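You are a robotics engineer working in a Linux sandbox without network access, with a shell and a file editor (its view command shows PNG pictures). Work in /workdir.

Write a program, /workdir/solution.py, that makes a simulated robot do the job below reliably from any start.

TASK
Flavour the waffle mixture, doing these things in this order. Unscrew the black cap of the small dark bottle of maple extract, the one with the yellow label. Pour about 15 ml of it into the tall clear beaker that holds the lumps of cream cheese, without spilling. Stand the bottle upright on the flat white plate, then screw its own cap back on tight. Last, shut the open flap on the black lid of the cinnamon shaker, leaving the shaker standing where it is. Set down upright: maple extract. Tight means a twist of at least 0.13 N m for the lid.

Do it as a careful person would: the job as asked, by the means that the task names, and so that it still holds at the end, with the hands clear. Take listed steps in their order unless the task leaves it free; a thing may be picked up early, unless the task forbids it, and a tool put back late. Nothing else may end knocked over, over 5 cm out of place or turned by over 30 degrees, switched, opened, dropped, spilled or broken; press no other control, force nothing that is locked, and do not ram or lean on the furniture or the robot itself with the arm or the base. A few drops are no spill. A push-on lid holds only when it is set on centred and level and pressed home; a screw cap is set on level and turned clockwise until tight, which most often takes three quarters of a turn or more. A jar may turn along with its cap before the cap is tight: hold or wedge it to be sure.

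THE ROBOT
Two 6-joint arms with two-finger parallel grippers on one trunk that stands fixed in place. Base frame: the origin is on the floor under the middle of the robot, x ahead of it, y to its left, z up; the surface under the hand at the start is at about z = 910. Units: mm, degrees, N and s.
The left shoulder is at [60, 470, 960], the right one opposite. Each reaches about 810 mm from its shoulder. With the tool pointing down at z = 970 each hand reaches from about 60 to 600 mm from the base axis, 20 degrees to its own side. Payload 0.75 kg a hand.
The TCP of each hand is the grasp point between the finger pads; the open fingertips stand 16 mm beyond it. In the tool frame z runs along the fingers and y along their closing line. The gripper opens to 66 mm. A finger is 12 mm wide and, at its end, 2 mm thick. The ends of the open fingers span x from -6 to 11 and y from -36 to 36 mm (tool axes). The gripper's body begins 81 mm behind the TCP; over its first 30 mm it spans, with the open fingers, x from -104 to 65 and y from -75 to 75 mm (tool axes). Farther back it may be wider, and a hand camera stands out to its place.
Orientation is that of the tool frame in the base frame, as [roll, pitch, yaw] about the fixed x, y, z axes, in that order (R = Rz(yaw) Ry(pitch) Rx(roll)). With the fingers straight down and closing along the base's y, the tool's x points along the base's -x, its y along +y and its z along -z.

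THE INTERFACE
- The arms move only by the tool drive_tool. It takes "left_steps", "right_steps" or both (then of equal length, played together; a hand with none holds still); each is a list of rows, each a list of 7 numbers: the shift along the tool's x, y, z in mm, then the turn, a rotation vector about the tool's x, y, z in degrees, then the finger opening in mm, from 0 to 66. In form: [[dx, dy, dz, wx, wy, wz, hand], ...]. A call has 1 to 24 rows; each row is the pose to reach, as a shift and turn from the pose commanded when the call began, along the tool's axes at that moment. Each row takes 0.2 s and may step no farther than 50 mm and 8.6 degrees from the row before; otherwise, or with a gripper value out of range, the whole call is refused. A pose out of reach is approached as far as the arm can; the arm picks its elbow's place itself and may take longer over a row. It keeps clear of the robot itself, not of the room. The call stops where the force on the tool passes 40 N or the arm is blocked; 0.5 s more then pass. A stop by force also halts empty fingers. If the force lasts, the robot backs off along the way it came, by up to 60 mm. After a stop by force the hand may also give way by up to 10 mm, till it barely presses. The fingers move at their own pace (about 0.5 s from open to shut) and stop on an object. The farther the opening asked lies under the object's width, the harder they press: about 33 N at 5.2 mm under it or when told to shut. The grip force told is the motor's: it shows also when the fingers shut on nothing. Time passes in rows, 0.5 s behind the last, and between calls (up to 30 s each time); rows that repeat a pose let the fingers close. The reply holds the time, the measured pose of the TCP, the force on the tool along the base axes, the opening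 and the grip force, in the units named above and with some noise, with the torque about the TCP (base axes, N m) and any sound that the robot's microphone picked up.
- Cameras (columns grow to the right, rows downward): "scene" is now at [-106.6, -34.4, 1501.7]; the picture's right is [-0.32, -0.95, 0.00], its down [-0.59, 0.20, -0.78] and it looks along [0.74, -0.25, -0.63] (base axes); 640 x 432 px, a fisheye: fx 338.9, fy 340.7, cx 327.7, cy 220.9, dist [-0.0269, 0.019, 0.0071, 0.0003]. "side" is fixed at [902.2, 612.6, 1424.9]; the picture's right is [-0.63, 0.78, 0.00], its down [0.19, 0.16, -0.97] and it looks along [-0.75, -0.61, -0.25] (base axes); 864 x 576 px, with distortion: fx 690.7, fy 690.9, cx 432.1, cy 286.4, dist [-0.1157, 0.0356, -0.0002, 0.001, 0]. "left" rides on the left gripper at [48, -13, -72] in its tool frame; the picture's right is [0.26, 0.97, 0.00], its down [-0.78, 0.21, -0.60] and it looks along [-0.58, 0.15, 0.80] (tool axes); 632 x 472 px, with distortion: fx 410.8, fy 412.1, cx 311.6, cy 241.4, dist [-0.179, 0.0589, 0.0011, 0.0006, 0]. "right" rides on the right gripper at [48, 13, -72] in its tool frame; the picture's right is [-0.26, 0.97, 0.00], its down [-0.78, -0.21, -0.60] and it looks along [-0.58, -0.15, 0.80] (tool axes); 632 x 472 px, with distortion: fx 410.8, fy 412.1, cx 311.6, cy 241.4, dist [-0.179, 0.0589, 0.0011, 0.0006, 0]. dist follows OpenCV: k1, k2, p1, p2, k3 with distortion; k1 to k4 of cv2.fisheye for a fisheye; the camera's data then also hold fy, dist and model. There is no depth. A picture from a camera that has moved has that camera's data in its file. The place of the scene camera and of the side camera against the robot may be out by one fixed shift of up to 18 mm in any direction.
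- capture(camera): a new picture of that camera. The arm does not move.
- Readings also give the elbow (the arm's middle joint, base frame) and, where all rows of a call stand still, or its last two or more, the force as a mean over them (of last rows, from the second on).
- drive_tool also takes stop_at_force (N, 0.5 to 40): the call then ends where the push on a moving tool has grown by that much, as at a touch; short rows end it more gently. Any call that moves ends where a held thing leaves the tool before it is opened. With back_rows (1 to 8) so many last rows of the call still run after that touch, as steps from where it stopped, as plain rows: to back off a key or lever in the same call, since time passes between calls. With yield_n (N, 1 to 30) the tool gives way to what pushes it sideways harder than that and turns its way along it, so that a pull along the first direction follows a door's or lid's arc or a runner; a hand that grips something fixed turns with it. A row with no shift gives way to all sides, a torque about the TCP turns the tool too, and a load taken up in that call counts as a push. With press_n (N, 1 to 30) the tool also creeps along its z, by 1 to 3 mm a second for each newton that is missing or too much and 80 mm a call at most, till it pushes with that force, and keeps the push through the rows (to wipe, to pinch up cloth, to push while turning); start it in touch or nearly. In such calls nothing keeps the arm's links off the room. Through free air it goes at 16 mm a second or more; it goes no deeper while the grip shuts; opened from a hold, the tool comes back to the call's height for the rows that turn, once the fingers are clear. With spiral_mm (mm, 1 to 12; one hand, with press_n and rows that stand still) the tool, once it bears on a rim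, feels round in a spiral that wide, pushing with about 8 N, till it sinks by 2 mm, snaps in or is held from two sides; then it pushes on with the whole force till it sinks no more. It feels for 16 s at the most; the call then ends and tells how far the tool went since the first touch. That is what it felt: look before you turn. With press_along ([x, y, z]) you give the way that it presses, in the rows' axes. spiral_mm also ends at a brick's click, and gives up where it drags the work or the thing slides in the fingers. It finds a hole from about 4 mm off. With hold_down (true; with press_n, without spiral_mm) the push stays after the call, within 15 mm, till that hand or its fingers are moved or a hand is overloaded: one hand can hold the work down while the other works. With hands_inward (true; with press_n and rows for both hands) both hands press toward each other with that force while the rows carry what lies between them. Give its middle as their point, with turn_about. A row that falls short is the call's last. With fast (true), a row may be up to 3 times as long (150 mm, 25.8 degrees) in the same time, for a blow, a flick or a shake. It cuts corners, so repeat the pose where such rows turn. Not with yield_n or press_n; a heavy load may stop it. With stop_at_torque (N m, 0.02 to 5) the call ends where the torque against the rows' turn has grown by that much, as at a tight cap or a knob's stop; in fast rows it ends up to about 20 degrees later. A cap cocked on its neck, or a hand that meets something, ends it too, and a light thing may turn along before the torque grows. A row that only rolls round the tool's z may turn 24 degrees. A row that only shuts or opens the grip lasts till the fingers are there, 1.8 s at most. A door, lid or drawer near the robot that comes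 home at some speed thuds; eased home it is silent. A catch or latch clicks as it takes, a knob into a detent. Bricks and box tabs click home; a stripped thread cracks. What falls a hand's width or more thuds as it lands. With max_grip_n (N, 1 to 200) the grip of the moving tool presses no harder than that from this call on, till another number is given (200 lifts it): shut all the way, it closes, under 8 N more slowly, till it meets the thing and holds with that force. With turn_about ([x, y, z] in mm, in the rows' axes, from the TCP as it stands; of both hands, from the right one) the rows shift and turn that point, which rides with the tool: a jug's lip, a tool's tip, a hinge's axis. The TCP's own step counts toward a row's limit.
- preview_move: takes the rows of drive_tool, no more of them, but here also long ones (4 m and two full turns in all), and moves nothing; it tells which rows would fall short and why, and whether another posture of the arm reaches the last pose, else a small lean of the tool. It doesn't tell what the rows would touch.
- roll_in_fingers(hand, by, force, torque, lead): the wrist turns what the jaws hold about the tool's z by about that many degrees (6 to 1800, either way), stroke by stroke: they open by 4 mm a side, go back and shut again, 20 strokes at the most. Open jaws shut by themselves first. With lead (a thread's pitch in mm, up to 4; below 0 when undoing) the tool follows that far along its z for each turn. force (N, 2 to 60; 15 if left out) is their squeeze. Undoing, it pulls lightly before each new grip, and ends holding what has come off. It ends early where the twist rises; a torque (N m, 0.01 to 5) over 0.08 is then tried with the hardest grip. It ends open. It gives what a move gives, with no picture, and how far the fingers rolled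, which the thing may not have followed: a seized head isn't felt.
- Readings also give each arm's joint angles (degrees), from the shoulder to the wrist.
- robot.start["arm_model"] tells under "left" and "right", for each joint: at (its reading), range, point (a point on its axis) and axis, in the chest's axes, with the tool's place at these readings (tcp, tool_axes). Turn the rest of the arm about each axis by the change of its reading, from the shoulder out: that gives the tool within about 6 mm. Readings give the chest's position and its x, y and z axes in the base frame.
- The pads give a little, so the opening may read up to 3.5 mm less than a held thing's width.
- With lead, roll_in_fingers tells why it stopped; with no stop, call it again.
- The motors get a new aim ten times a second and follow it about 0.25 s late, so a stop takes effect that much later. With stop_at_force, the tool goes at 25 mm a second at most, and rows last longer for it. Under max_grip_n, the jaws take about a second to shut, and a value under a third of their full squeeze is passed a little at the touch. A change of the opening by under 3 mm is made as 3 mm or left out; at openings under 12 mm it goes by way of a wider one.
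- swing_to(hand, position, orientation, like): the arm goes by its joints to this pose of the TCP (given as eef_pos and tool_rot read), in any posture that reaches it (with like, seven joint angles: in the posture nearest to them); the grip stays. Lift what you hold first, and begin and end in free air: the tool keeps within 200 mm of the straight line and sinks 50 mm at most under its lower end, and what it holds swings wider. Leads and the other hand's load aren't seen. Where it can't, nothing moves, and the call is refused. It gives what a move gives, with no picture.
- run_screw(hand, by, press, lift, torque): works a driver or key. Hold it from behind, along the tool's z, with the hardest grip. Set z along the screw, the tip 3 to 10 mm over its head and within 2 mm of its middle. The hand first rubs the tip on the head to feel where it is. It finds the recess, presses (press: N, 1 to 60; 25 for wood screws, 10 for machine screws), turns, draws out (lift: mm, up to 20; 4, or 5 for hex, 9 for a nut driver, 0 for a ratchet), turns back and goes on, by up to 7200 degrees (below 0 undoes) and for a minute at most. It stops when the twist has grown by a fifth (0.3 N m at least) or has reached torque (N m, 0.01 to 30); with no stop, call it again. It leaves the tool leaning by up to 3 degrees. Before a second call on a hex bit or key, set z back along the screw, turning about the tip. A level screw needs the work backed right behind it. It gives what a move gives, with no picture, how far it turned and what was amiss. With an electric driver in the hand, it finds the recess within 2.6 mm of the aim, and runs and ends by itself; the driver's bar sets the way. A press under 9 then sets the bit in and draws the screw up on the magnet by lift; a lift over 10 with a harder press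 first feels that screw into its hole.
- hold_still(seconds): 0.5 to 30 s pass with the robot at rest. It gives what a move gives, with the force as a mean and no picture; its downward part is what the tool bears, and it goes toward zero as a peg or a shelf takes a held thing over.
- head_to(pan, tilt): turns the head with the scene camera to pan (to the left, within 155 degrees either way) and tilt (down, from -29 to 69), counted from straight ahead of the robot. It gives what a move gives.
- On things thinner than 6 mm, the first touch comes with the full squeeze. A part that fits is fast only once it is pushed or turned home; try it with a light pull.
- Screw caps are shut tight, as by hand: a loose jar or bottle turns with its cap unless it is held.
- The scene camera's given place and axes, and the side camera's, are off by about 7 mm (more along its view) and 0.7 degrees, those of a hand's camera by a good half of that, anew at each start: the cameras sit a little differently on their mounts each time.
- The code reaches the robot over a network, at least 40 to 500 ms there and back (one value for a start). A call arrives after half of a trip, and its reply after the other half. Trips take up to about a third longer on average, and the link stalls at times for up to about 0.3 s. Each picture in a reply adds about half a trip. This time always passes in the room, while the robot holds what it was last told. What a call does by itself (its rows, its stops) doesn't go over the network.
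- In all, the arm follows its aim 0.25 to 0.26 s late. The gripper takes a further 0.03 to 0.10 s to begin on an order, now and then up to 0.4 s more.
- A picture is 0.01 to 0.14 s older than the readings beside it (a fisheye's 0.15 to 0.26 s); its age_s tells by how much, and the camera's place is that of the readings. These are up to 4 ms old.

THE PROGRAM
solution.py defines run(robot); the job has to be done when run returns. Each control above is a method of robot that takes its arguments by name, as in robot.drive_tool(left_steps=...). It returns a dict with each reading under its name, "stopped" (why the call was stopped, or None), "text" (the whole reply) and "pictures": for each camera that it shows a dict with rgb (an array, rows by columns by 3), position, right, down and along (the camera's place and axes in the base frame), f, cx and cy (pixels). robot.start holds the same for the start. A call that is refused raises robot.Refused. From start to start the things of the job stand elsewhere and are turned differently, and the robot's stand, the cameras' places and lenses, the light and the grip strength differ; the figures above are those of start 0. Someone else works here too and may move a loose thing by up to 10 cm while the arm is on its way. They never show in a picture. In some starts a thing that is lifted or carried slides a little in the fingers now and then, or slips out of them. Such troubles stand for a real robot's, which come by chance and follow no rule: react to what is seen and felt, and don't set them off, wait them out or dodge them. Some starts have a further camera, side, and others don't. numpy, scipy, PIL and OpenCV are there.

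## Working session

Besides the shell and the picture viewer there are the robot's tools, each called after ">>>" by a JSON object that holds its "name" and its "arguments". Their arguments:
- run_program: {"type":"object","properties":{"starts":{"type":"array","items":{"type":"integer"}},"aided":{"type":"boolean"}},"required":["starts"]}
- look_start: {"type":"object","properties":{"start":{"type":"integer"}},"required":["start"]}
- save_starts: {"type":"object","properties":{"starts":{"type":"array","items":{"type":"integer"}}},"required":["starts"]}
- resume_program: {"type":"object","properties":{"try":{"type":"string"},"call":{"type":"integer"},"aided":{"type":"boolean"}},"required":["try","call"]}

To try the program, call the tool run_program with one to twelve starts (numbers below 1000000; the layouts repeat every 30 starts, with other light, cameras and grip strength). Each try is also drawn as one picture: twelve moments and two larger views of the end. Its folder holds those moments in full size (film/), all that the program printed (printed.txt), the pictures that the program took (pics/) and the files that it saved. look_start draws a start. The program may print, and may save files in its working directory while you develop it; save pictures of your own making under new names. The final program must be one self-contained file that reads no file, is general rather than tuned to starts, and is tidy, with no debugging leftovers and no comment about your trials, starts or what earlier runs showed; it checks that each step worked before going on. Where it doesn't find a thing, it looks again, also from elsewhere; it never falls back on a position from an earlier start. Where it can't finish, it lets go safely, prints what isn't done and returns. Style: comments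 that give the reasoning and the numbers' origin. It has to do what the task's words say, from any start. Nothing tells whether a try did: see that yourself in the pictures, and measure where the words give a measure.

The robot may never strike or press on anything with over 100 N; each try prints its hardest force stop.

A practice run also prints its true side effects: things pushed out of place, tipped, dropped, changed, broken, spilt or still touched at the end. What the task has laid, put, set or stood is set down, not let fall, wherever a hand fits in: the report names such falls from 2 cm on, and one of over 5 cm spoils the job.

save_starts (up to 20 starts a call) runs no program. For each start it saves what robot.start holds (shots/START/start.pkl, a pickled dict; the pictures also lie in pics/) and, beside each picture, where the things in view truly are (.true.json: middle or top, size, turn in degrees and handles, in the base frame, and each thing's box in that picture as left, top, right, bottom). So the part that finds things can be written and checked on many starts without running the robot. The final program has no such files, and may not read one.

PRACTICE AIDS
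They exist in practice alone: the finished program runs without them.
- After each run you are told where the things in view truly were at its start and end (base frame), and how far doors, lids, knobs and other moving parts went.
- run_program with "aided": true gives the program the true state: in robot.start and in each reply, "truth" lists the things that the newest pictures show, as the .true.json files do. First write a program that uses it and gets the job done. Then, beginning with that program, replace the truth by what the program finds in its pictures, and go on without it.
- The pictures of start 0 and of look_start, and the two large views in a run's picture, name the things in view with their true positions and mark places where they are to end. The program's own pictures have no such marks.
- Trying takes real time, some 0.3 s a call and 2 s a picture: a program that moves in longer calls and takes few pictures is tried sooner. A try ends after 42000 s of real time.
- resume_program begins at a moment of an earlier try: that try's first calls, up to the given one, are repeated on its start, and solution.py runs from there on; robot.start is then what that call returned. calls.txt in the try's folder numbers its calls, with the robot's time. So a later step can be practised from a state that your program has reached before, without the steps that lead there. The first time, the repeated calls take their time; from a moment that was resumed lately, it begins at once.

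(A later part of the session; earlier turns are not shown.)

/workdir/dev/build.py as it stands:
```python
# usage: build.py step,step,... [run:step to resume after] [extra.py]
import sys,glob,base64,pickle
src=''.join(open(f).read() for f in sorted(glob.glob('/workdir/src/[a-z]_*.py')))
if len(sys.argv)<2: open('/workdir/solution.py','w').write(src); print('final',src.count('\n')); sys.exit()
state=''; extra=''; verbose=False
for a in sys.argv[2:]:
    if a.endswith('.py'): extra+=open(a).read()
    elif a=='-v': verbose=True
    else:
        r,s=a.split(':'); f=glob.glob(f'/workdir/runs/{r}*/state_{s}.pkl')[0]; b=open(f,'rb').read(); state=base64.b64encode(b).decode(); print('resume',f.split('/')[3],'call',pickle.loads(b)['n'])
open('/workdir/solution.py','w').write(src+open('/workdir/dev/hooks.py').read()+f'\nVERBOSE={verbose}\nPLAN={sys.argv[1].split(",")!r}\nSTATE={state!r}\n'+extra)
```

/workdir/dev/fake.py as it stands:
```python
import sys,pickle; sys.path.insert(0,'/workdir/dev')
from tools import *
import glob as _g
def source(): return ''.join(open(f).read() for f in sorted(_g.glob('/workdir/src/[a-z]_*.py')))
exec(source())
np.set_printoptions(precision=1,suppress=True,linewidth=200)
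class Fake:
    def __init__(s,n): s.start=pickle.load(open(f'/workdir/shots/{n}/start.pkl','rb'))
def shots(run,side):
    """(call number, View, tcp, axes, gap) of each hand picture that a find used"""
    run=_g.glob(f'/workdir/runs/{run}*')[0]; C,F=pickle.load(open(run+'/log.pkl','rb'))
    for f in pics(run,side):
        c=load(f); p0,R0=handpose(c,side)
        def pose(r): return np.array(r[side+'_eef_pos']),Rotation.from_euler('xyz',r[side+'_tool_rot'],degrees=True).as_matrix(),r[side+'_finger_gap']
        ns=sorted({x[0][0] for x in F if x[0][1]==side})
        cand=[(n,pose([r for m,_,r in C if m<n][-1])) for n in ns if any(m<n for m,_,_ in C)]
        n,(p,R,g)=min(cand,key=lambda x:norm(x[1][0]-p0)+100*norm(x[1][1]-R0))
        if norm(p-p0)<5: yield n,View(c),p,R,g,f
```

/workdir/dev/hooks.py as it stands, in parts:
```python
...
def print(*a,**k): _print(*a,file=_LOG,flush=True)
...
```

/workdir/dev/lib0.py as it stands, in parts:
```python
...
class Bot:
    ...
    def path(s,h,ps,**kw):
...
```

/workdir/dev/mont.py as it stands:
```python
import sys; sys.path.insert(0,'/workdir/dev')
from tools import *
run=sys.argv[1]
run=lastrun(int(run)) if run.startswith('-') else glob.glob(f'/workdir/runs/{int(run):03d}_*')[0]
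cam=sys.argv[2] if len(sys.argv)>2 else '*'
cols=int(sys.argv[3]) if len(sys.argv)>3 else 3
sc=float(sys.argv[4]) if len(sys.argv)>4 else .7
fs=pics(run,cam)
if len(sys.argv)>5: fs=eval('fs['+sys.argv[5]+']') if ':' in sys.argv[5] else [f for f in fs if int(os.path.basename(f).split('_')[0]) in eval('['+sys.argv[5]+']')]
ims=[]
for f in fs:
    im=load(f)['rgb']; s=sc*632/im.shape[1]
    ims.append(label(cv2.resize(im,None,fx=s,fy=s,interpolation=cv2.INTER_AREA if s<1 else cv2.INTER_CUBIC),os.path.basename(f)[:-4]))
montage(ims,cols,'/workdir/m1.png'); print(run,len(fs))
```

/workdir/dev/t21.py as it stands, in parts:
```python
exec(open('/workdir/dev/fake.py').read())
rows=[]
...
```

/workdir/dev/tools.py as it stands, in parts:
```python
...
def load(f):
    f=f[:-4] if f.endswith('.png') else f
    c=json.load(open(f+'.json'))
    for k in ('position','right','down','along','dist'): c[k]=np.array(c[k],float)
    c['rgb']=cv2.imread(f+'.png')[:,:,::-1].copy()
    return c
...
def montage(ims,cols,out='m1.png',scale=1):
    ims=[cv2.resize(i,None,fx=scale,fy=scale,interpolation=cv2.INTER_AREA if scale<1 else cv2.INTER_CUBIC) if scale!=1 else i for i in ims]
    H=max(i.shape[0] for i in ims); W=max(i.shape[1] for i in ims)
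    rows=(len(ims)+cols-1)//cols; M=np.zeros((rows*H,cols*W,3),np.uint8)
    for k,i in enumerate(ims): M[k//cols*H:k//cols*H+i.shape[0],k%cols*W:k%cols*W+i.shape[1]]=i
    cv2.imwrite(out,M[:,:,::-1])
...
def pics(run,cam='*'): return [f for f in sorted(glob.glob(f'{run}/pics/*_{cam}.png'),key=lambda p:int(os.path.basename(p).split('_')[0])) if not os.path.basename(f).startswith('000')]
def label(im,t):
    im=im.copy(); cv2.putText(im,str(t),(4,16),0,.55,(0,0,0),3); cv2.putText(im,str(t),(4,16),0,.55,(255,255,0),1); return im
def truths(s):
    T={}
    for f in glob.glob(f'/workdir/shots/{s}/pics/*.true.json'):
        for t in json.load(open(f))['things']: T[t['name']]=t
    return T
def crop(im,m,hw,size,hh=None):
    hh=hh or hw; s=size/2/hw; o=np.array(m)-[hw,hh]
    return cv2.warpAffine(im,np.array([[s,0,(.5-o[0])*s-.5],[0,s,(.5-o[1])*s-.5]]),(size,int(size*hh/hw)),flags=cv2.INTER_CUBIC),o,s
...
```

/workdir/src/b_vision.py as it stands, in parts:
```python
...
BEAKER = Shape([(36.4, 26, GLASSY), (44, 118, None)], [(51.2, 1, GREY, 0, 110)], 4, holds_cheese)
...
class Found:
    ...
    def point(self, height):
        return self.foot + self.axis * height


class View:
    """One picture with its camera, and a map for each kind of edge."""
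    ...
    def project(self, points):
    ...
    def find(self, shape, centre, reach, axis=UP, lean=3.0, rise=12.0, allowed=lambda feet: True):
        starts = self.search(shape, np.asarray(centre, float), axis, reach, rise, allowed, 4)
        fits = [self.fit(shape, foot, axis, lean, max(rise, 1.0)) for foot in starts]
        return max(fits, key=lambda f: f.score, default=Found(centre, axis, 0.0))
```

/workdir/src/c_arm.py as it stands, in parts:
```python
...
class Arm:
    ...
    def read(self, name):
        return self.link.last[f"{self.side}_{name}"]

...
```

>>> {"name": "resume_program", "arguments": {"try": "023_start8", "call": 87, "aided": true}}

```text
start 8: the program ran to its end; ended at 158 s after 2 calls; force stops 0; side effects: extract tipped; spilled 53 ml or g; extract is still touched; something was spilt; picture: runs/024_start8/film.png
truly, at the start (base frame, mm): maple extract bottle middle [364.0, 30.0, 955.0], turned -102.0 degrees; mixing beaker middle [450.0, 46.0, 1005.0], turned -90.0 degrees; side plate middle [342.0, -172.0, 920.0], turned 19.0 degrees; cinnamon shaker flap middle [379.0, 180.0, 1055.0], turned to 88.0 degrees (shut 0.0, open 110.0); tongs middle [514.0, -431.0, 925.0], turned -90.0 degrees; cinnamon shaker cap middle [380.0, 180.0, 1029.0], turned -90.0 degrees; cereal bowl middle [564.0, 377.0, 962.0], turned -90.0 degrees; cinnamon shaker middle [380.0, 180.0, 972.0], turned -90.0 degrees; stick blender middle [575.0, -341.0, 940.0], turned -90.0 degrees; blender button middle [575.0, -232.0, 969.0], slid to -0.0 (shut 0.0, open 3.0); paper towel middle [640.0, -638.0, 911.0], its own corners [[503.0, -568.0, 911.0], [508.0, -718.0, 911.0], [777.0, -708.0, 911.0], [772.0, -558.0, 911.0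]], 100% lying open
truly, at the end (base frame, mm): maple extract bottle middle [101.0, -32.0, 1009.0], turned 43.0 degrees; mixing beaker middle [450.0, 46.0, 1005.0], turned -90.0 degrees; side plate middle [342.0, -172.0, 920.0], turned 19.0 degrees; cinnamon shaker flap middle [379.0, 180.0, 1055.0], turned to 88.0 degrees (shut 0.0, open 110.0); lid middle [413.0, -617.0, 919.0], turned -155.0 degrees; tongs middle [514.0, -431.0, 925.0], turned -90.0 degrees; paper towel middle [640.0, -638.0, 911.0], its own corners [[503.0, -568.0, 911.0], [508.0, -718.0, 911.0], [777.0, -708.0, 911.0], [772.0, -558.0, 911.0]], 100% lying open; right gadget drawer middle [447.0, -699.0, 758.0], slid to 0.0 (shut 0.0, open 360.0); cream cheese slice middle [436.0, 46.0, 971.0]; cinnamon shaker cap middle [380.0, 180.0, 1029.0], turned -90.0 degrees; cinnamon shaker middle [380.0, 180.0, 972.0], turned -90.0 degrees; cream cheese lump middle [450.0, 50.0, 939.0]; stick blender middle [575.0, -341.0, 940.0], turned -90.0 degrees; blender button middle [575.0, -232.0, 969.0], slid to -0.0 (shut 0.0, open 3.0); left gadget drawer middle [447.0, -293.0, 758.0], slid to 0.0 (shut 0.0, open 360.0); sweetener bottle cap middle [518.0, -15.0, 917.0], turned -90.0 degrees
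truly, parts that move: cinnamon shaker flap turns from 0 (shut) to 110 (open) degrees: 88 at the start, 88 to 88 on the way, 88 at the end; blender button slides from 0 (shut) to 3 (open) mm: -0 at the start, -0 to -0 on the way, -0 at the end; cutlery drawer slides from 0 (shut) to 360 (open) mm: 0 at the start, 0 to 0 on the way, 0 at the end; left gadget drawer slides from 0 (shut) to 360 (open) mm: 0 at the start, 0 to 0 on the way, 0 at the end; right gadget drawer slides from 0 (shut) to 360 (open) mm: 0 at the start, 0 to 0 on the way, 0 at the end
```

```bash
cd /workdir; ls runs | tail -3; cat runs/024_start8/log.txt; python3 dev/build.py lineup,x3,dump 023_start8:park_cap dev/x3.py
```

```text
023_start11
023_start8
024_start8
== dump call 89 t 158.0 real 819 maple  [101.0, -32.0, 1009.0] y43.0 t161 | lid [413.0, -617.0, 919.0] y-155.0 t0 | rel 162
resume 023_start8 call 87
```

>>> {"name": "resume_program", "arguments": {"try": "023_start8", "call": 87, "aided": true}}

```text
start 8: the program ran to its end; ended at 249 s after 75 calls; force stops 0; side effects: extract tipped; spilled 35 ml or g; extract is still touched; something was spilt; picture: runs/025_start8/film.png
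truly, at the start (base frame, mm): maple extract bottle middle [364.0, 30.0, 955.0], turned -102.0 degrees; mixing beaker middle [450.0, 46.0, 1005.0], turned -90.0 degrees; side plate middle [342.0, -172.0, 920.0], turned 19.0 degrees; cinnamon shaker flap middle [379.0, 180.0, 1055.0], turned to 88.0 degrees (shut 0.0, open 110.0); tongs middle [514.0, -431.0, 925.0], turned -90.0 degrees; cinnamon shaker cap middle [380.0, 180.0, 1029.0], turned -90.0 degrees; cereal bowl middle [564.0, 377.0, 962.0], turned -90.0 degrees; cinnamon shaker middle [380.0, 180.0, 972.0], turned -90.0 degrees; stick blender middle [575.0, -341.0, 940.0], turned -90.0 degrees; blender button middle [575.0, -232.0, 969.0], slid to -0.0 (shut 0.0, open 3.0); paper towel middle [640.0, -638.0, 911.0], its own corners [[503.0, -568.0, 911.0], [508.0, -718.0, 911.0], [777.0, -708.0, 911.0], [772.0, -558.0, 911.0]], 100% lying open
truly, at the end (base frame, mm): maple extract bottle middle [101.0, -33.0, 1107.0], turned 43.0 degrees; mixing beaker middle [450.0, 46.0, 1005.0], turned -90.0 degrees; side plate middle [342.0, -172.0, 920.0], turned 19.0 degrees; cinnamon shaker flap middle [379.0, 180.0, 1055.0], turned to 88.0 degrees (shut 0.0, open 110.0); cream cheese slice middle [436.0, 46.0, 971.0]; cream cheese lump middle [450.0, 50.0, 939.0]; sweetener bottle cap middle [518.0, -15.0, 917.0], turned -90.0 degrees; cinnamon shaker middle [380.0, 180.0, 972.0], turned -90.0 degrees; cinnamon shaker cap middle [380.0, 180.0, 1029.0], turned -90.0 degrees; blender button middle [575.0, -232.0, 969.0], slid to -0.0 (shut 0.0, open 3.0); stick blender middle [575.0, -341.0, 940.0], turned -90.0 degrees; left gadget drawer middle [447.0, -293.0, 758.0], slid to 0.0 (shut 0.0, open 360.0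); teaspoon measure middle [595.0, 137.0, 935.0], turned 166.0 degrees; cutlery drawer middle [446.0, 165.0, 758.0], slid to 0.0 (shut 0.0, open 360.0); amber sweetener bottle middle [649.0, 94.0, 976.0], turned -90.0 degrees; berry cup middle [703.0, -55.0, 938.0], turned -90.0 degrees
truly, parts that move: cinnamon shaker flap turns from 0 (shut) to 110 (open) degrees: 88 at the start, 88 to 88 on the way, 88 at the end; blender button slides from 0 (shut) to 3 (open) mm: -0 at the start, -0 to -0 on the way, -0 at the end; blender beater disc turns from 0 (shut) to 360 (open) degrees: -0 at the start, -0 to -0 on the way, -0 at the end; right gadget drawer slides from 0 (shut) to 360 (open) mm: 0 at the start, 0 to 0 on the way, 0 at the end; left gadget drawer slides from 0 (shut) to 360 (open) mm: 0 at the start, 0 to 0 on the way, 0 at the end; cutlery drawer slides from 0 (shut) to 360 (open) mm: 0 at the start, 0 to 0 on the way, 0 at the end
```

```bash
cd /workdir; cut -c1-170 runs/025_start8/log.txt; cat > dev/t22.py <<'E'
exec(open('/workdir/dev/fake.py').read())
run=_g.glob('/workdir/runs/'+sys.argv[1]+'*')[0]; L=[l.split() for l in open(run+'/log.txt') if l.startswith(('step','up ','settled'))]
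fs=pics(run,'right'); st=fs[-len(L):]
v0=View(load(fs[-len(L)-1])); F=pickle.load(open(run+'/log.pkl','rb'))[1]; K=[f for f in F if f[1]=='BEAKER' and f[0][1]=='right'][-1][3]
b=v0.find(BEAKER,K,40,lean=3,rise=25); c=v0.project(b.point(27)[None])[0]
n=int(sys.argv[2]) if len(sys.argv)>2 else 12
ims=[label(crop(((load(f)['rgb']/255.)**.7*255).astype(np.uint8),c,76,300,52)[0][::-1,::-1].copy(),l[0][0]+l[5]) for f,l in list(zip(st,L))[-n:]]
montage(ims,4,'m1.png')
montage([load(fs[-len(L)-3])['rgb'][::-1,::-1],load(fs[-1])['rgb'][::-1,::-1]],2,'m2.png')
E
python3 dev/t22.py 025
```

```text
   find (88, 'left') LABELLED 0.56 [110.1 -33.3 984.6] d [ 0.3  1.8 -2. ] lean [0.9 0.3]
   find (91, 'right') BEAKER 0.86 [464.5  35.4 909.6] d [16.4 28.2 -0.4] lean [-0.1 -0.6]
   find (97, 'right') BEAKER 0.82 [464.1  36.1 910.5] d [-0.4  0.7  0.9] lean [-0.1 -0.6]
   find (97, 'right') LABELLED 0.70 [ 516.5   94.7 1154.6] d [  7.5 -21.4   3.9] lean [ -2.5 -39.7]
   find (101, 'right') BEAKER 0.84 [463.8  35.9 910.5] d [-0.3 -0.2 -0.1] lean [-0.  -0.6]
   find (101, 'right') LABELLED 0.65 [ 510.   117.9 1154.1] d [ 10.9 -17.7   3.7] lean [ -2.7 -39.8]
   find (103, 'right') BEAKER 0.80 [464.1  36.1 910. ] d [ 0.3  0.2 -0.5] lean [ 0.2 -0.6]
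   find (103, 'right') LABELLED 0.60 [ 511.6  117.5 1120.5] d [ 15.4 -13.8   2.8] lean [ -2.6 -38.4]
   find (106, 'right') BEAKER 0.82 [464.1  35.7 910.3] d [ 0.  -0.4  0.3] lean [ 0.  -0.6]
   find (106, 'right') LABELLED 0.62 [ 502.   105.  1121.1] d [  8.6 -21.8   3.7] lean [ -3.7 -40.4]
   find (108, 'right') BEAKER 0.83 [463.8  35.2 910.4] d [-0.3 -0.5  0.1] lean [ 0.  -0.6]
   find (108, 'right') LABELLED 0.60 [ 508.   113.8 1120.4] d [  8.5 -21.5   3.5] lean [ -3.4 -40.1]
   find (110, 'right') BEAKER 0.77 [464.4  37.5 910.6] d [0.6 2.4 0.2] lean [-0.5 -0.5]
mixing [450.0, 46.0, 1005.0] y-90.0 t0 | maple  [493.0, 103.0, 1151.0] y-180.0 t47 | rel 25
    110 left [ 498.3  112.2 1138.9] q [ 38.8   6.5  86.    2.8  27.5 -38.3] lead [ 0.  -2.3 -0.3 -0.2 -0.2  0.3] gap 35.6 F [11.4, -9.0, 1.5] T -0.04
    110 right [368.3 -87.5 975.5] q [ 51.6   6.4 106.9  -2.5  28.7   2.5] lead [ 0.1  0.4 -0.9  1.1 -0.3 -0.8] gap 66.0 F [-8.3, -10.1, 0.2] T -0.01
== lineup call 110 t 183.0 real 73 maple  [493.0, 103.0, 1151.0] y-180.0 t47 | lid [413.0, -617.0, 919.0] y-155.0 t0 | rel 25
ref 111
step 113 t 188.7 tilt 58.4 specks 0.001 [0. 0. 0. 0.] 0.0
step 115 t 190.4 tilt 60.8 specks 0.002 [0. 0. 0. 0.] 0.0
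step 117 t 192.0 tilt 63.5 specks 0.004 [0. 0. 0. 0.] 0.0
step 119 t 193.8 tilt 64.5 specks 0.004 [0. 0. 0. 0.] 0.0
step 121 t 195.4 tilt 65.0 specks 0.003 [0. 0. 0. 0.] 0.0
step 123 t 197.0 tilt 66.1 specks 0.003 [0. 0. 0. 0.] 0.0
step 125 t 198.8 tilt 68.9 specks 0.003 [0. 0. 0. 0.] 0.0
step 127 t 200.5 tilt 69.9 specks 0.003 [0. 0. 0. 0.] 0.0
step 129 t 202.1 tilt 70.9 specks 0.005 [0. 0. 0. 0.] 0.1
step 131 t 203.7 tilt 72.0 specks 0.012 [0.  0.  0.  0.2] 0.5
step 133 t 205.3 tilt 72.9 specks 0.020 [0.  0.  0.  1.5] 0.9
step 135 t 206.9 tilt 73.9 specks 0.051 [0.  1.2 3.  5.2] 3.4
step 137 t 208.5 tilt 74.9 specks 0.034 [0.  0.2 2.  3. ] 1.9
step 139 t 210.2 tilt 75.9 specks 0.029 [0.  0.  0.8 2.1] 1.2
step 141 t 212.0 tilt 76.8 specks 0.052 [0.5 1.5 2.  2.8] 2.0
step 143 t 213.7 tilt 78.0 specks 0.066 [0.  1.4 3.2 5.9] 3.5
step 145 t 215.4 tilt 78.9 specks 0.087 [2.8 5.8 6.2 7.4] 6.1
step 147 t 217.1 tilt 80.0 specks 0.110 [5.5 6.2 7.  8. ] 7.2
step 149 t 219.1 tilt 81.2 specks 0.100 [4.5 6.5 7.2 8.2] 7.2
step 151 t 221.0 tilt 82.1 specks 0.111 [6.2 6.8 7.5 8.5] 7.5
up 153 t 224.7 tilt 45.6 specks 0.101 [6.8 7.5 8.2 9. ] 8.2
settled 155 t 228.9 tilt 45.4 specks 0.092 [6.8 6.9 7.8 8.6] 7.7
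maple  [491.0, 105.0, 1158.0] y-179.0 t46 | lid [413.0, -617.0, 919.0] y-155.0 t0 | rel 24
== x3 call 155 t 228.9 real 1418 maple  [491.0, 105.0, 1158.0] y-179.0 t46 | lid [413.0, -617.0, 919.0] y-155.0 t0 | rel 24
== dump call 162 t 248.8 real 564 maple  [101.0, -33.0, 1107.0] y43.0 t161 | lid [413.0, -617.0, 919.0] y-155.0 t0 | rel 162
```

View /workdir/m1.png

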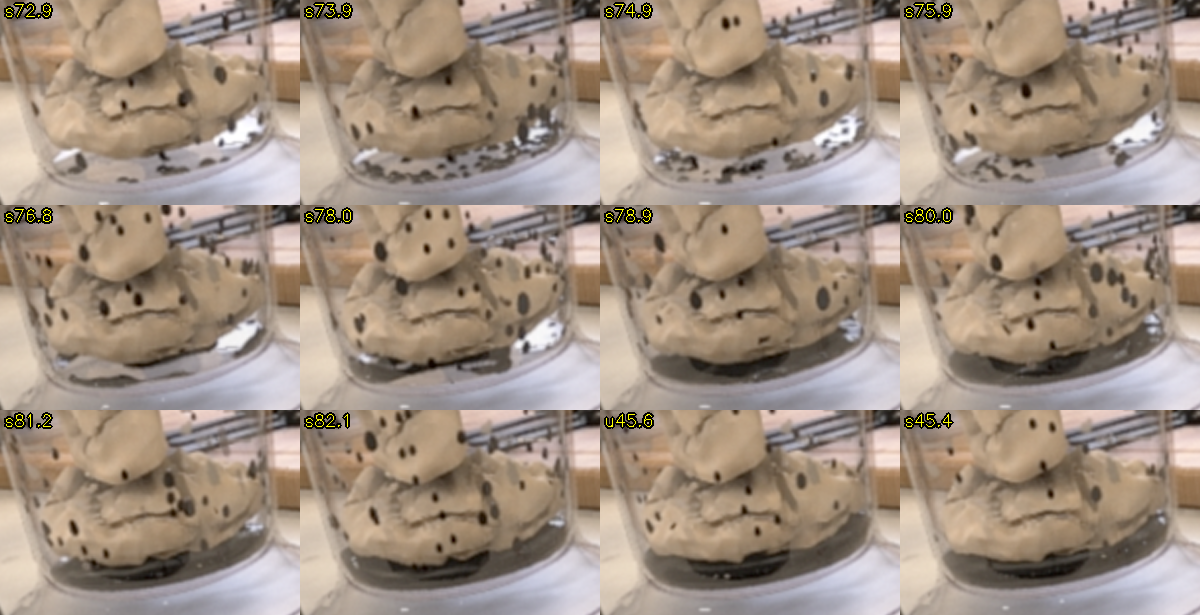

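View /workdir/m2.png

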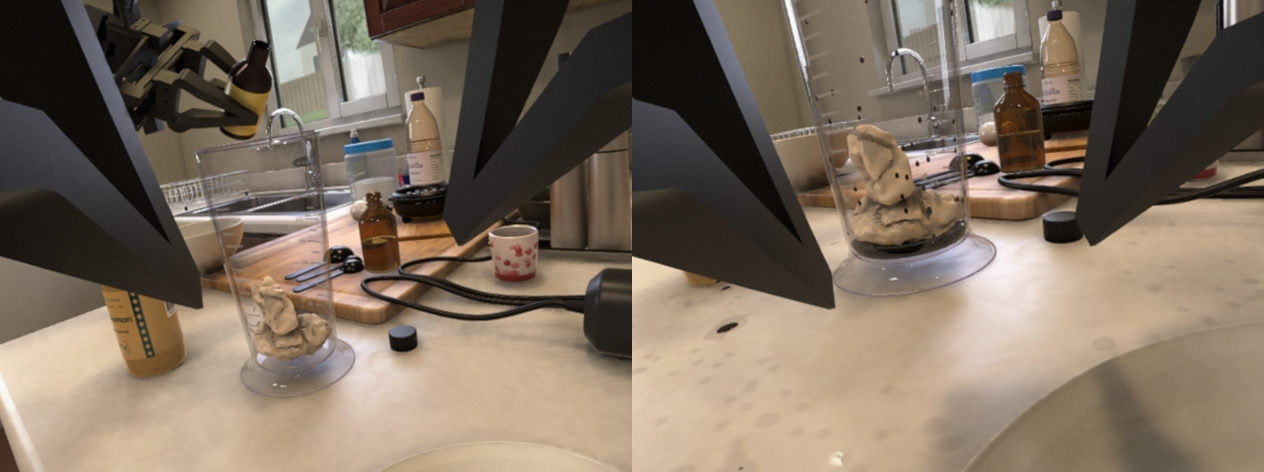

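```bash
cd /workdir; wc -l dev/e1[0-3].py dev/e[89].py; cat dev/e13.py; echo ------; cat dev/e12.py; python3 - <<'E'
import sys; sys.path.insert(0,'dev')
from tools import *
for s in range(20):
    T=truths(s); g=lambda n:np.array(T[n]['centre'][:2]) if n in T else np.array([np.nan]*2)
    p=g('side plate'); sh=g('cinnamon shaker cap'); 
    print(s,'beaker',g('mixing beaker'),'bottle',g('maple extract bottle'),'shaker',sh,'rL %.0f'%np.hypot(*(sh-[60,470])),'flap',g('cinnamon shaker flap')-sh,'plate',p,'r %.0f rL %.0f'%(np.hypot(*(p-[60,-470])),np.hypot(*(p-[60,470]))))
E
```

```text
  25 dev/e10.py
  21 dev/e11.py
  19 dev/e12.py
  12 dev/e13.py
  10 dev/e8.py
  25 dev/e9.py
 112 total
np.set_printoptions(precision=2,suppress=True,linewidth=200)
def run(robot):
    L=Link(robot); a=Arm(L,'right')
    P=np.array([400,-300,1040.]); q=a.needed(P,aim(a.azimuth(P),90)); a.swing(q); print(q,a.joints-q)
    for j in (0,2,4,1):
        out=[]
        for d in [.6,.6,.15,.15,.15,.15,.15,.15,-.3,-.3,-.3,-.3,-.3,-.15,-.15,-.15,-.15]:
            o=a.order.copy(); o[j]+=d; a.drive(o); out.append((a.joints-q)[j])
        print(j,np.array(out),a.joints-q)
    beta=np.array([-1.5,-2,-2,-1.5,3,0])
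    for k in range(5):
        a.drive(q+beta,q+beta,q+beta*.5,q+beta*.2,q); print(a.joints-q,a.tcp-P)
------
def fl(b,cam='scene'):
    b.call('capture',camera=cam); T=b.truth
    return 'flap %s shaker %s tilt %s yaw %s'%(T['cinnamon shaker flap']['now'],T['cinnamon shaker']['centre'],T['cinnamon shaker']['tilt'],T['cinnamon shaker']['yaw'])
def run(robot):
    b=Bot(robot); h='left'
    b.call('head_to',pan=15,tilt=45)
    S=np.array([380,180,1041.]); az=azim(h,S); R=tool_R(0,90)
    b.go(h,S+[-40,0,150],R,it=1); pic(b,h)
    b.go(h,S+[-20,0,90],R,it=1); pic(b,h)
    b.go(h,S+[25,0,80],R,gap=0,it=1); pic(b,h)
    b.go(h,S+[25,0,42],R,it=2); b.show(h); pic(b,h)
    for k in range(10):
        r=b.cmd_to(h,b.cmd[h][0]+[-5,0,-.5],v=2); print(b.pose(h)[0]-S,r['left_force'],fl(b)); extra(r) if 'heard' in r['text'] or 'sound' in r['text'] else 0
        if k in (3,6,9): pic(b,h)
    for k in range(7):
        r=b.cmd_to(h,b.cmd[h][0]+[0,0,-5],v=2,tail=2); print(b.pose(h)[0]-S,r['left_force'],fl(b)); extra(r) if 'heard' in r['text'] or 'sound' in r['text'] else 0
    pic(b,h); extra(r)
    b.cmd_to(h,b.cmd[h][0]+UP*80,gap=66); pic(b,h); print(fl(b))
    dump()
0 beaker [375.  64.] bottle [473. -79.] shaker [380. 180.] rL 432 flap [-1.  0.] plate [ 350. -232.] r 375 rL 760
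1 beaker [ 419. -100.] bottle [ 551. -137.] shaker [nan nan] rL nan flap [nan nan] plate [ 445. -391.] r 393 rL 943
2 beaker [316.   0.] bottle [ 265. -144.] shaker [380. 180.] rL 432 flap [-1.  0.] plate [ 335. -310.] r 318 rL 827
3 beaker [496. 120.] bottle [457.   2.] shaker [430. 230.] rL 441 flap [-1.  0.] plate [ 385. -221.] r 409 rL 764
4 beaker [340. -63.] bottle [ 296. -269.] shaker [380. 130.] rL 467 flap [-1.  0.] plate [ 345. -424.] r 289 rL 938
5 beaker [424.  46.] bottle [ 349. -127.] shaker [380. 180.] rL 432 flap [-1.  0.] plate [ 327. -289.] r 323 rL 805
6 beaker [326.  47.] bottle [ 355. -183.] shaker [380. 180.] rL 432 flap [-1.  0.] plate [ 390. -313.] r 365 rL 850
7 beaker [416.  36.] bottle [ 374. -193.] shaker [380. 180.] rL 432 flap [-1.  0.] plate [ 329. -374.] r 286 rL 886
8 beaker [450.  46.] bottle [364.  30.] shaker [380. 180.] rL 432 flap [-1.  0.] plate [ 342. -172.] r 410 rL 701
9 beaker [500.  18.] bottle [ 475. -138.] shaker [430. 130.] rL 502 flap [-1.  0.] plate [ 376. -448.] r 317 rL 971
10 beaker [474. -24.] bottle [368.  -5.] shaker [430. 130.] rL 502 flap [-1.  0.] plate [ 414. -222.] r 432 rL 777
11 beaker [605. 125.] bottle [562. -35.] shaker [580. 280.] rL 554 flap [-1.  0.] plate [ 535. -244.] r 526 rL 858
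12 beaker [479. -65.] bottle [ 498. -167.] shaker [430. 130.] rL 502 flap [-1.  0.] plate [ 410. -331.] r 377 rL 874
13 beaker [370. -47.] bottle [ 299. -184.] shaker [380. 130.] rL 467 flap [-1.  0.] plate [ 347. -331.] r 319 rL 851
14 beaker [382.  33.] bottle [ 419. -144.] shaker [430. 180.] rL 470 flap [-1.  0.] plate [ 400. -334.] r 366 rL 873
15 beaker [403. -79.] bottle [ 540. -167.] shaker [480.  80.] rL 573 flap [-1.  0.] plate [ 460. -373.] r 412 rL 933
16 beaker [410. 200.] bottle [457. -51.] shaker [430. 330.] rL 396 flap [-1.  0.] plate [ 402. -225.] r 421 rL 775
17 beaker [428.  -2.] bottle [ 313. -133.] shaker [430. 130.] rL 502 flap [-1.  0.] plate [ 434. -389.] r 383 rL 937
18 beaker [416.   4.] bottle [278. -71.] shaker [380. 180.] rL 432 flap [-1.  0.] plate [ 379. -323.] r 351 rL 855
19 beaker [544. 172.] bottle [420.  98.] shaker [530. 330.] rL 490 flap [-1.  0.] plate [ 485. -251.] r 478 rL 837
```

```bash
cd /workdir; grep -l "def fl(b" runs/*/solution.py; r=$(grep -l "def fl(b" runs/*/solution.py | tail -1 | xargs dirname); cat $r/printed.txt | cut -c1-160 | head -40; python3 dev/mont.py $(basename $r | cut -c1-3) left 3 0.8; grep -l "spiral\|press_n" dev/e*.py
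```

```text
runs/019_start5/solution.py
 t 16.6 left [ 405.6  180.3 1082.7] cmd-meas [-4.8  3.4 15.4] [-1.6 -1.   0.2] F [16.4, -13.2, 7.8] T [0.28, 0.14, 0.0] gap 0.0 25.7 q [40.0, 19.3, 0.0, 59.3, 0
[21.1  2.2 42.3] [17.7, -13.9, 9.2] flap 88.0 shaker [380.0, 180.0, 972.0] tilt 0 yaw -90.0
[15.2  1.8 42.5] [16.7, -13.6, 8.0] flap 88.0 shaker [380.0, 180.0, 972.0] tilt 0 yaw -90.0
[10.4  0.9 41.6] [16.9, -14.3, 8.4] flap 88.0 shaker [380.0, 180.0, 972.0] tilt 0 yaw -90.0
[ 5.5  1.7 42.3] [15.6, -13.5, 8.2] flap 82.6 shaker [380.0, 180.0, 972.0] tilt 0 yaw -90.0
[ 1.1  1.5 41. ] [16.9, -13.3, 8.6] flap 72.3 shaker [380.0, 180.0, 972.0] tilt 0 yaw -90.0
[-4.3  1.1 41.2] [16.5, -13.6, 9.2] flap 61.9 shaker [380.0, 180.0, 972.0] tilt 0 yaw -90.0
[-8.8  1.6 41.2] [15.5, -13.9, 7.9] flap 53.7 shaker [380.0, 180.0, 972.0] tilt 0 yaw -90.0
[-14.9   0.8  41. ] [14.8, -13.2, 8.7] flap 45.5 shaker [380.0, 180.0, 972.0] tilt 0 yaw -90.0
[-19.3   1.4  40.8] [15.0, -14.0, 6.9] flap 44.1 shaker [380.0, 180.0, 972.0] tilt 0 yaw -90.0
[-24.6   1.   39.7] [14.8, -12.8, 7.4] flap 42.9 shaker [380.0, 180.0, 972.0] tilt 0 yaw -90.0
[-26.1   1.2  35.2] [13.8, -13.3, 8.0] flap 32.6 shaker [380.0, 180.0, 972.0] tilt 0 yaw -90.0
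[-26.3   1.3  32.4] [9.5, -7.4, 4.9] flap 27.7 shaker [380.0, 180.0, 972.0] tilt 0 yaw -90.0
[-26.3   1.   27.6] [12.3, -10.2, 6.8] flap 18.4 shaker [380.0, 180.0, 972.0] tilt 0 yaw -90.0
[-26.3   1.6  22.5] [11.5, -11.0, 7.1] flap 9.2 shaker [380.0, 180.0, 972.0] tilt 0 yaw -90.0
[-26.7   1.8  20.4] [11.9, -11.2, 9.3] flap 5.8 shaker [380.0, 180.0, 972.0] tilt 0 yaw -90.0
[-27.    1.8  19.6] [9.6, -11.2, 13.4] flap 4.6 shaker [380.0, 180.0, 972.0] tilt 0 yaw -90.0
[-27.4   2.3  17.1] [8.1, -7.9, 13.1] flap -0.0 shaker [380.0, 180.0, 972.0] tilt 0 yaw -90.0
    > left joints allow a turn about the tool's z of: [220.0, -130.0]
    > heard: click
    > left joints allow a turn about the tool's z of: [220.0, -130.0]
    > heard: click
flap -0.0 shaker [380.0, 181.0, 972.0] tilt 0 yaw -90.0
/workdir/runs/019_start5 9
dev/e2.py
dev/e6.py
```

View /workdir/m1.png

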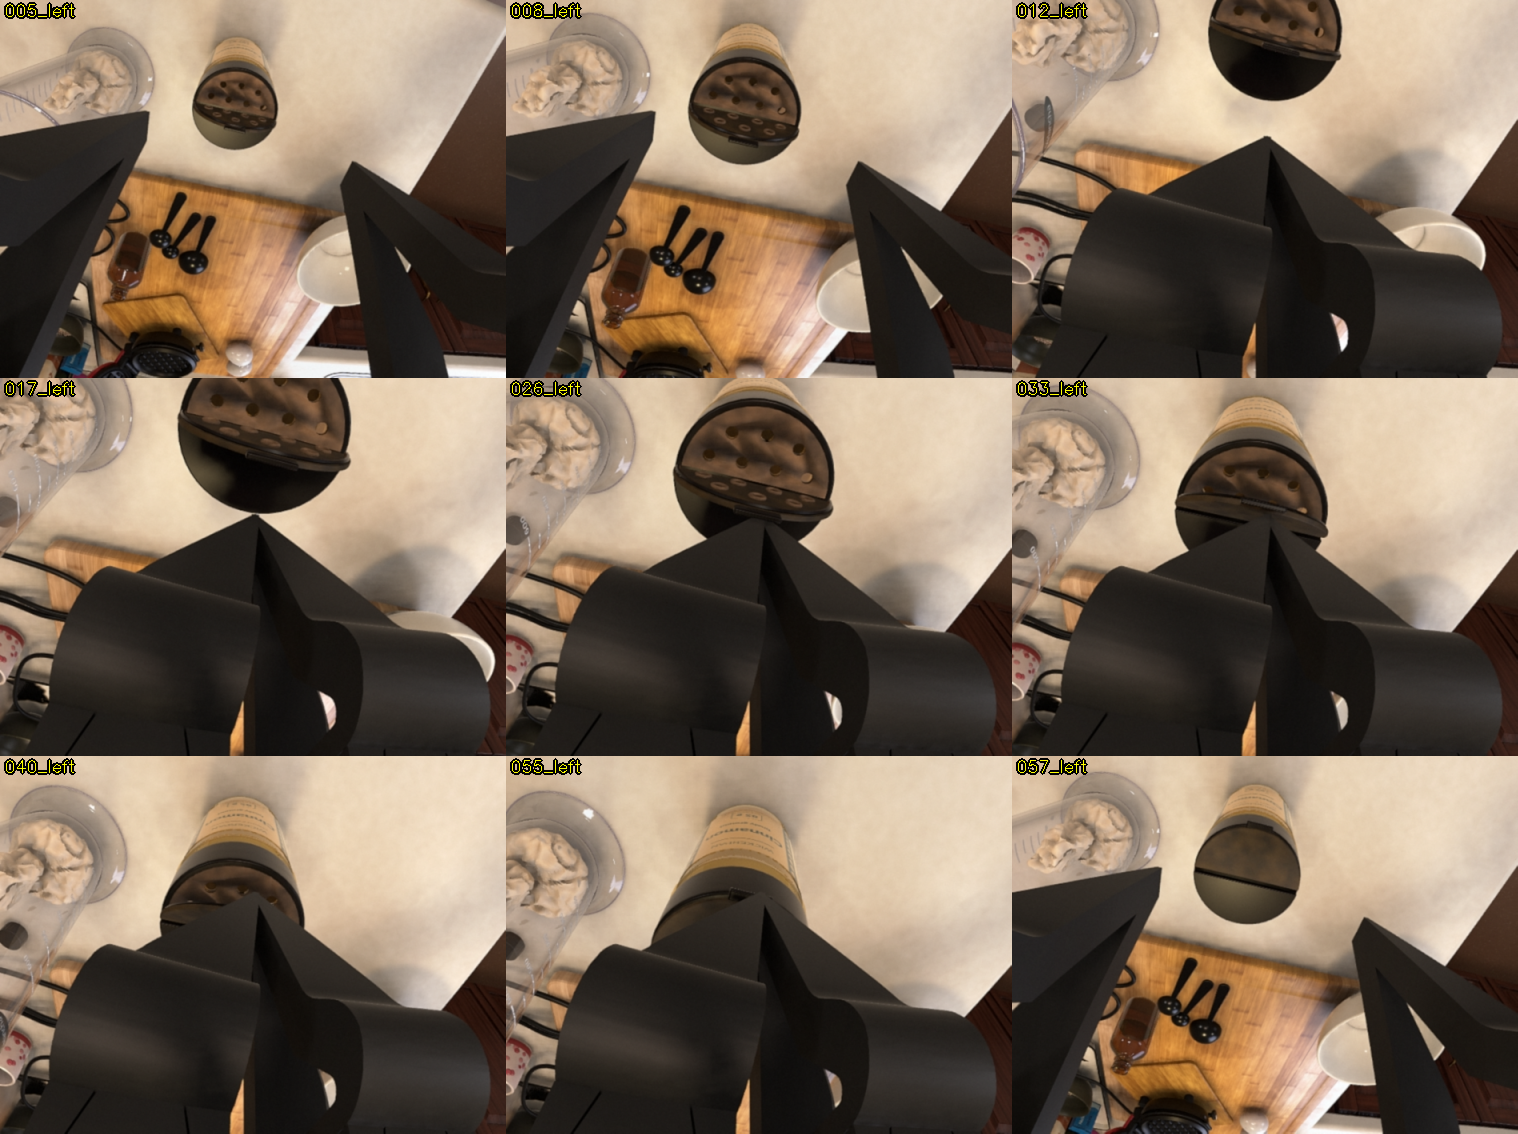

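```bash
cd /workdir; cat dev/e11.py; r=$(grep -l "5\.7" runs/01*/solution.py | tail -1 | xargs dirname); echo $r; cut -c1-200 $r/printed.txt | head -40; cat dev/x1.py
```

```text
OPEN=[(0,0),(18,0),(20,2),(20,58),(19,62.5),(16,66.5),(11,72),(9,74),(9,91),(0,91)]
CAP=[(0,0),(11.5,0),(11.5,18),(0,18)]
def run(robot):
    b=Bot(robot); b.gap={'left':66,'right':0}
    h='right'; K=kin(b,h)
    B=np.array([333,-287,921.]); P,Rm=b.pose(h); R=tool_R(azim(h,B),90)@rot(UP,-160)
    b.go(h,P,R,it=1)
    P,Rm=b.pose(h)
    c=pic(b,h); cp,a,q,_=fit(c,CAP,P-UP*17,UP,Ls=(10,8,6,4,3,2)); print('cap in hand',Rm.T@(cp-P),Rm.T@a*57.3,q)
    B,a,q,_=locate(c,OPEN,B,UP,RINGS); M=B+a*91; print(M,a*57.3,q); off=cp-P
    for d in ((0,0),(2,0),(0,2),(-2,0),(0,-2),(3.5,0),(0,-3.5)):
        T=M+UP*8-off+np.r_[d,0]
        b.go(h,T+UP*10,R,it=0); b.go(h,T,R,it=3,tol=.6); q=K.ik(*b.pose(h),joints(b,h))[0]; qc=K.ik(*b.cmd[h],q)[0]
        pic(b,h); L,Bt=b.truth['lid']['centre'],b.truth['maple extract bottle']['centre']
        print(d,'err',b.pose(h)[0]-T,'dq',qc-q,'true',np.array(L)-Bt)
        b.cmd_to(h,b.cmd[h][0]-UP*22,v=3,tail=1); pic(b,h); L,Bt=b.truth['lid']['centre'],b.truth['maple extract bottle']['centre']
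        print('     down',b.pose(h)[0]-T,b.last['right_force'],'true',np.array(L)-Bt,Bt,b.truth['lid']['tilt'])
        b.cmd_to(h,b.cmd[h][0]+UP*40,v=5); c=pic(b,h); P,Rm=b.pose(h)
        cp,a,q,_=fit(c,CAP,P+off,UP,Ls=(6,4,3,2)); off=cp-P
        B,a,q2,_=fit(c,OPEN,B,UP,RINGS,Ls=(15,10,6,4,3,2)); M=B+a*91; print('     ',M,a*57.3,round(q2,2),off,round(q,2),b.truth['maple extract bottle']['centre'])
    dump()

def x1(job):
    a=job.right
    foot=job.set_down(lambda v: job.place('plate'), job.down, job.hanging.foot, PLATE_FLOOR)
    print(tru()); ax=job.down(foot)
    a.go(foot+UP*125,ax,within=3); axis=UP
    def see(tag):
        nonlocal foot,axis
        f=a.look().find(CAPPED,foot,15,axis,lean=5); foot,axis=f.foot,f.axis
        t=a.axes.T@(f.point(91)-a.tcp)
        print('      ',tag,'top',f.point(91),'lean',f.axis[:2]*57.3,'in tool',t,(a.axes.T@f.axis)[:2]*57.3,'q',a.joints)
    see('first'); print(tru())
    for r in (0,80,160,80,0,-80,-160,-80,0):
        a.roll_to(r); see('roll %d'%r)
    for j in (0,1,2,3,4):
        for s in (1,-1):
            o=a.order.copy(); o2=o.copy(); o2[j]+=s*(3 if j!=1 else 2.5); 
            if j in (1,2) : o2[j]-=0
            a.drive(o2); a.drive(o); see('joint %d %+d'%(j,s))
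    print(tru())dirname: missing operand
Try 'dirname --help' for more information.
cut: /printed.txt: No such file or directory
```

```bash
cd /workdir; cat dev/e10.py; for r in 014 015 016; do echo "== $r"; cut -c1-190 runs/${r}_start5/printed.txt | grep -v "joints allow" | head -24; done
```

```text
OPEN=[(0,0),(18,0),(20,2),(20,58),(19,62.5),(16,66.5),(11,72),(9,74),(9,91),(0,91)]
CAP=[(0,0),(11.5,0),(11.5,18),(0,18)]
def run(robot):
    b=Bot(robot); b.gap={'left':66,'right':66}
    h='right'; 
    B=np.array([327,-288,925.])
    B,a,q,_=locate(pic(b,h),OPEN,B,UP,RINGS); print(B,a*57.3,q)
    p=np.array([265,-170,912.]); R=tool_R(azim(h,p),90); u=hdir(azim(h,p))
    b.go(h,p+UP*150,R,it=0)
    b.go(h,p+UP*80-u*20,R,it=1)
    for hh in (40,17):
        p,a,q,_=locate(pic(b,h),CAP,p,UP,sig_a=.5); print(p,a*57.3,q)
        b.go(h,p+UP*hh,R,it=2)
    b.cmd_to(h,b.cmd[h][0],gap=0,tail=3); b.show(h,'grip'); pic(b,h); tb(b)
    b.cmd_to(h,b.cmd[h][0]+UP*150,v=25)
    R=tool_R(azim(h,B),90)@rot(UP,-160); 
    b.go(h,B+UP*135,R,it=2)
    P,Rm=b.pose(h)
    c=pic(b,h); cp,a,q,_=fit(c,CAP,P-UP*17,UP,Ls=(10,8,6,4,3,2)); print('cap in hand',Rm.T@(cp-P),Rm.T@a*57.3,q)
    B,a,q,_=locate(c,OPEN,B,UP,RINGS); print(B,a*57.3,q); tb(b)
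    off=cp-P
    b.go(h,B+UP*97-off,R,it=2); c=pic(b,h); tb(b)
    for k in range(6):
        b.cmd_to(h,b.cmd[h][0]-UP*5,tail=2); b.show(h); pic(b,h); tb(b)
    dump()
== 014
[-0.3, -1.1, 27.4] [-0.38, 0.64, 0.03] [ 324.7 -283.8 1013.8] [ 2.8 -0.8] rel 52 bottle [324.0, -280.0, 962.0] yaw -74 tilt 
[-1.1, 1.3, 26.8] [-0.45, 0.59, -0.01] [ 324.3 -282.8 1013.6] [ 2.9 -0.6] rel 29 bottle [325.0, -280.0, 962.0] yaw -75 tilt 
[-0.5, 0.5, 18.9] [-0.06, 0.33, 0.05] [ 325.6 -281.1 1013.7] [ 3.3 -0.2] rel 20 bottle [328.0, -279.0, 962.0] yaw -90 tilt 
[0.7, -0.5, 18.6] [-0.21, 0.26, 0.05] [ 327.6 -283.4 1013.2] [ 3.6 -0.6] rel 20 bottle [331.0, -283.0, 962.0] yaw -114 tilt 
[1.8, -0.8, 16.0] [0.03, -0.34, 0.11] [ 328.6 -283.9 1013.4] [ 3.6 -0.6] rel 17 bottle [332.0, -286.0, 962.0] yaw -135 tilt 
[3.3, 0.8, 18.9] [-0.03, -0.16, 0.09] [ 329.  -284.  1013.3] [ 3.6 -0.7] rel 16 bottle [331.0, -288.0, 962.0] yaw -157 tilt 
[0.7, -3.4, 19.2] [-0.03, -0.01, 0.14] [ 328.9 -285.5 1013.3] [ 3.5 -0.8] rel 15 bottle [329.0, -290.0, 962.0] yaw 180 tilt 
[1.4, -1.5, 23.4] [-0.06, 0.25, 0.17] [ 327.7 -285.1 1013.1] [ 3.4 -1. ] rel 15 bottle [326.0, -290.0, 962.0] yaw 156 tilt 
[0.8, -2.2, 21.2] [-0.26, 0.38, 0.19] [ 327.4 -284.9 1013.1] [ 3.3 -0.9] rel 14 bottle [324.0, -289.0, 962.0] yaw 133 tilt 
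== 015
3.0 [1.1, 1.6, 33.4] [-0.26, 0.84, 0.01] [ 325.2 -282.7 1013.8] [ 3.3 -0.4] rel 51 bottle [324.0, -280.0, 962.0] yaw -73 tilt 1 
0.9 [2.8, 3.0, 36.1] [-0.38, 0.57, 0.05] [ 325.2 -282.2 1013.4] [ 3.4 -0.2] rel 28 bottle [325.0, -280.0, 962.0] yaw -74 tilt 2 
-0.6 [-0.7, 2.0, 22.3] [-0.11, 0.19, 0.11] [ 325.  -280.3 1013.1] [3.6 0.3] rel 20 bottle [327.0, -278.0, 962.0] yaw -90 tilt 1 
7.0 [1.5, 4.0, 29.8] [-0.01, 0.25, 0.13] [ 326.5 -277.5 1011. ] [4.1 0.9] rel 18 bottle [330.0, -277.0, 962.0] yaw -109 tilt 1 
2.9 [5.1, 7.1, 35.4] [-0.35, 0.42, 0.09] [ 329.4 -278.6 1009.9] [4.9 0.6] rel 16 bottle [334.0, -280.0, 962.0] yaw -129 tilt 1 
-0.2 [7.1, 3.1, 35.0] [0.05, -0.07, 0.15] [ 331.8 -281.3 1009.4] [5.3 0.4] rel 15 bottle [335.0, -286.0, 962.0] yaw -152 tilt 1 
0.0 [1.4, -2.9, 27.9] [-0.1, -0.14, 0.21] [ 332.6 -283.9 1008.9] [ 5.2 -0. ] rel 15 bottle [334.0, -291.0, 962.0] yaw -175 tilt 1 
3.9 [5.0, -1.6, 36.6] [-0.04, 0.32, 0.16] [ 331.8 -284.2 1006.8] [ 5.1 -0.1] rel 13 bottle [330.0, -292.0, 962.0] yaw 167 tilt 0 
STOP stopped in row 4 (right hand): the force on the tool passed its limit at 40 N (the readings are from after the stop); the commanded pose is now the measured one
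-0.9 [-4.7, -0.9, 0.0] [0.1, -0.02, -0.01] [ 331.3 -284.1 1006.9] [ 5.1 -0. ] rel 11 bottle [328.0, -292.0, 962.0] yaw 159 tilt 0 
== 016
 t 110.0 left [ 228.1  -48.9 1017.9] cmd-meas [ 2.4 -1.2  5.7] [-0.8  0.1  0.2] F [-3.9, 11.1, 3.3] T [0.3, 0.15, 0.04] gap 35.6 33.0 q [72.1, 15.2, 0.0, 120.5, 0.0, -45.3, 0.0]
[ 260.8  -81.2 1005.3] [-1.7  1.4 57.3] 0.37948717948717947
    [('maple', [225.0, -47.0, 1027.0], 168.0, 3, {}), ('lid', [266.0, -170.0, 919.0], -48.0, 0, {})]
[231.2 -45.2 987.8] [-1.9 -1.8 57.2] 0.5106382978723404
    [('maple', [225.0, -48.0, 1028.0], 168.0, 2, {}), ('lid', [266.0, -170.0, 919.0], -48.0, 0, {})]
[230.1 -45.9 988.7] [-2.  -2.3 57.2] 0.5815217391304348
    [('maple', [226.0, -48.0, 1028.0], 168.0, 2, {}), ('lid', [266.0, -170.0, 919.0], -48.0, 0, {})]
grip t 125.5 right [ 226.5  -49.  1083. ] cmd-meas [ 1.4  2.6 -6.2] [-0.7  1.  -0.3] F [-4.5, -11.5, -1.0] T [0.08, 0.1, 0.01] gap 16.3 32.9 q [68.4, 19.8, 0.0, 58.5, 0.1, 101.4, 0.0]
    [('maple', [227.0, -48.0, 1028.0], 168.0, 3, {}), ('lid', [266.0, -170.0, 919.0], -48.0, 0, {})]
    [('maple', [227.0, -48.0, 1028.0], 168.0, 3, {}), ('lid', [266.0, -170.0, 919.0], -48.0, 0, {})]
    [('maple', [328.0, -287.0, 975.0], 133.0, 3, {}), ('lid', [266.0, -170.0, 919.0], -48.0, 0, {})]
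 t 138.3 right [ 327.  -290.4 1026. ] cmd-meas [-3.5  0.5 -0.8] [-0.7 -0.   0.1] F [12.2, 7.1, 4.2] T [-0.16, 0.37, 0.02] gap 16.3 33.6 q [34.0, -7.0, 0.0, 104.5, -0.1, 82.0, -0.2]
    [('maple', [328.0, -287.0, 971.0], 133.0, 3, {}), ('lid', [266.0, -170.0, 919.0], -48.0, 0, {})]
 t 140.4 right [ 326.6 -290.4 1020.9] cmd-meas [-3.1  0.5 -0.7] [-0.7  0.1  0.1] F [9.7, 5.8, 4.0] T [-0.16, 0.39, 0.01] gap 16.3 33.0 q [34.1, -7.0, 0.0, 105.5, -0.1, 80.9, -0.1]
    [('maple', [328.0, -287.0, 966.0], 133.0, 3, {}), ('lid', [266.0, -170.0, 919.0], -48.0, 0, {})]
 t 142.5 right [ 326.  -289.5 1017.3] cmd-meas [-2.5 -0.4 -2.1] [-0.9  0.3  0.1] F [8.5, 4.1, 5.1] T [-0.19, 0.38, 0.02] gap 16.3 33.1 q [34.2, -7.0, 0.0, 106.3, -0.1, 79.9, 0.1]
    [('maple', [328.0, -286.0, 963.0], 133.0, 3, {}), ('lid', [266.0, -170.0, 919.0], -48.0, 0, {})]
 t 144.7 right [ 326.6 -289.  1016.9] cmd-meas [-3.1 -0.9 -6.7] [-1.3  0.9  0.1] F [9.7, 6.1, 11.8] T [-0.25, 0.41, 0.0] gap 16.3 33.5 q [34.2, -7.3, 0.0, 106.7, -0.1, 79.1, 0.1]
    [('maple', [328.0, -286.0, 962.0], 133.0, 3, {}), ('lid', [266.0, -170.0, 919.0], -48.0, 0, {})]
 t 146.8 right [ 327.5 -288.6 1016.6] cmd-meas [ -4.   -1.3 -11.4] [-1.9  1.8  0.1] F [9.7, 5.8, 17.0] T [-0.25, 0.39, -0.02] gap 16.3 33.2 q [34.2, -7.8, 0.0, 107.3, -0.1, 77.9, 0.1]
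    [('maple', [328.0, -285.0, 962.0], 134.0, 2, {}), ('lid', [266.0, -170.0, 919.0], -48.0, 0, {})]
 t 148.9 right [ 328.  -287.5 1016.2] cmd-meas [ -4.5  -2.4 -16. ] [-2.4  2.5 -0. ] F [8.6, 6.1, 23.0] T [-0.34, 0.29, 0.0] gap 16.3 32.5 q [34.4, -8.2, 0.0, 107.8, -0.1, 76.9, 0.1]
    [('maple', [329.0, -285.0, 962.0], 134.0, 1, {}), ('lid', [266.0, -170.0, 919.0], -48.0, 0, {})]
 t 152.3 right [ 327.9 -287.6 1016.4] cmd-meas [ -4.4  -2.3 -16.2] [-2.4  2.5 -0. ] F [-0.9, -2.5, -2.2] T [0.28, -0.28, -0.02] gap 66.0 0.0 q [34.4, -8.3, 0.0, 107.8, -0.1, 76.9, 0.1]
```

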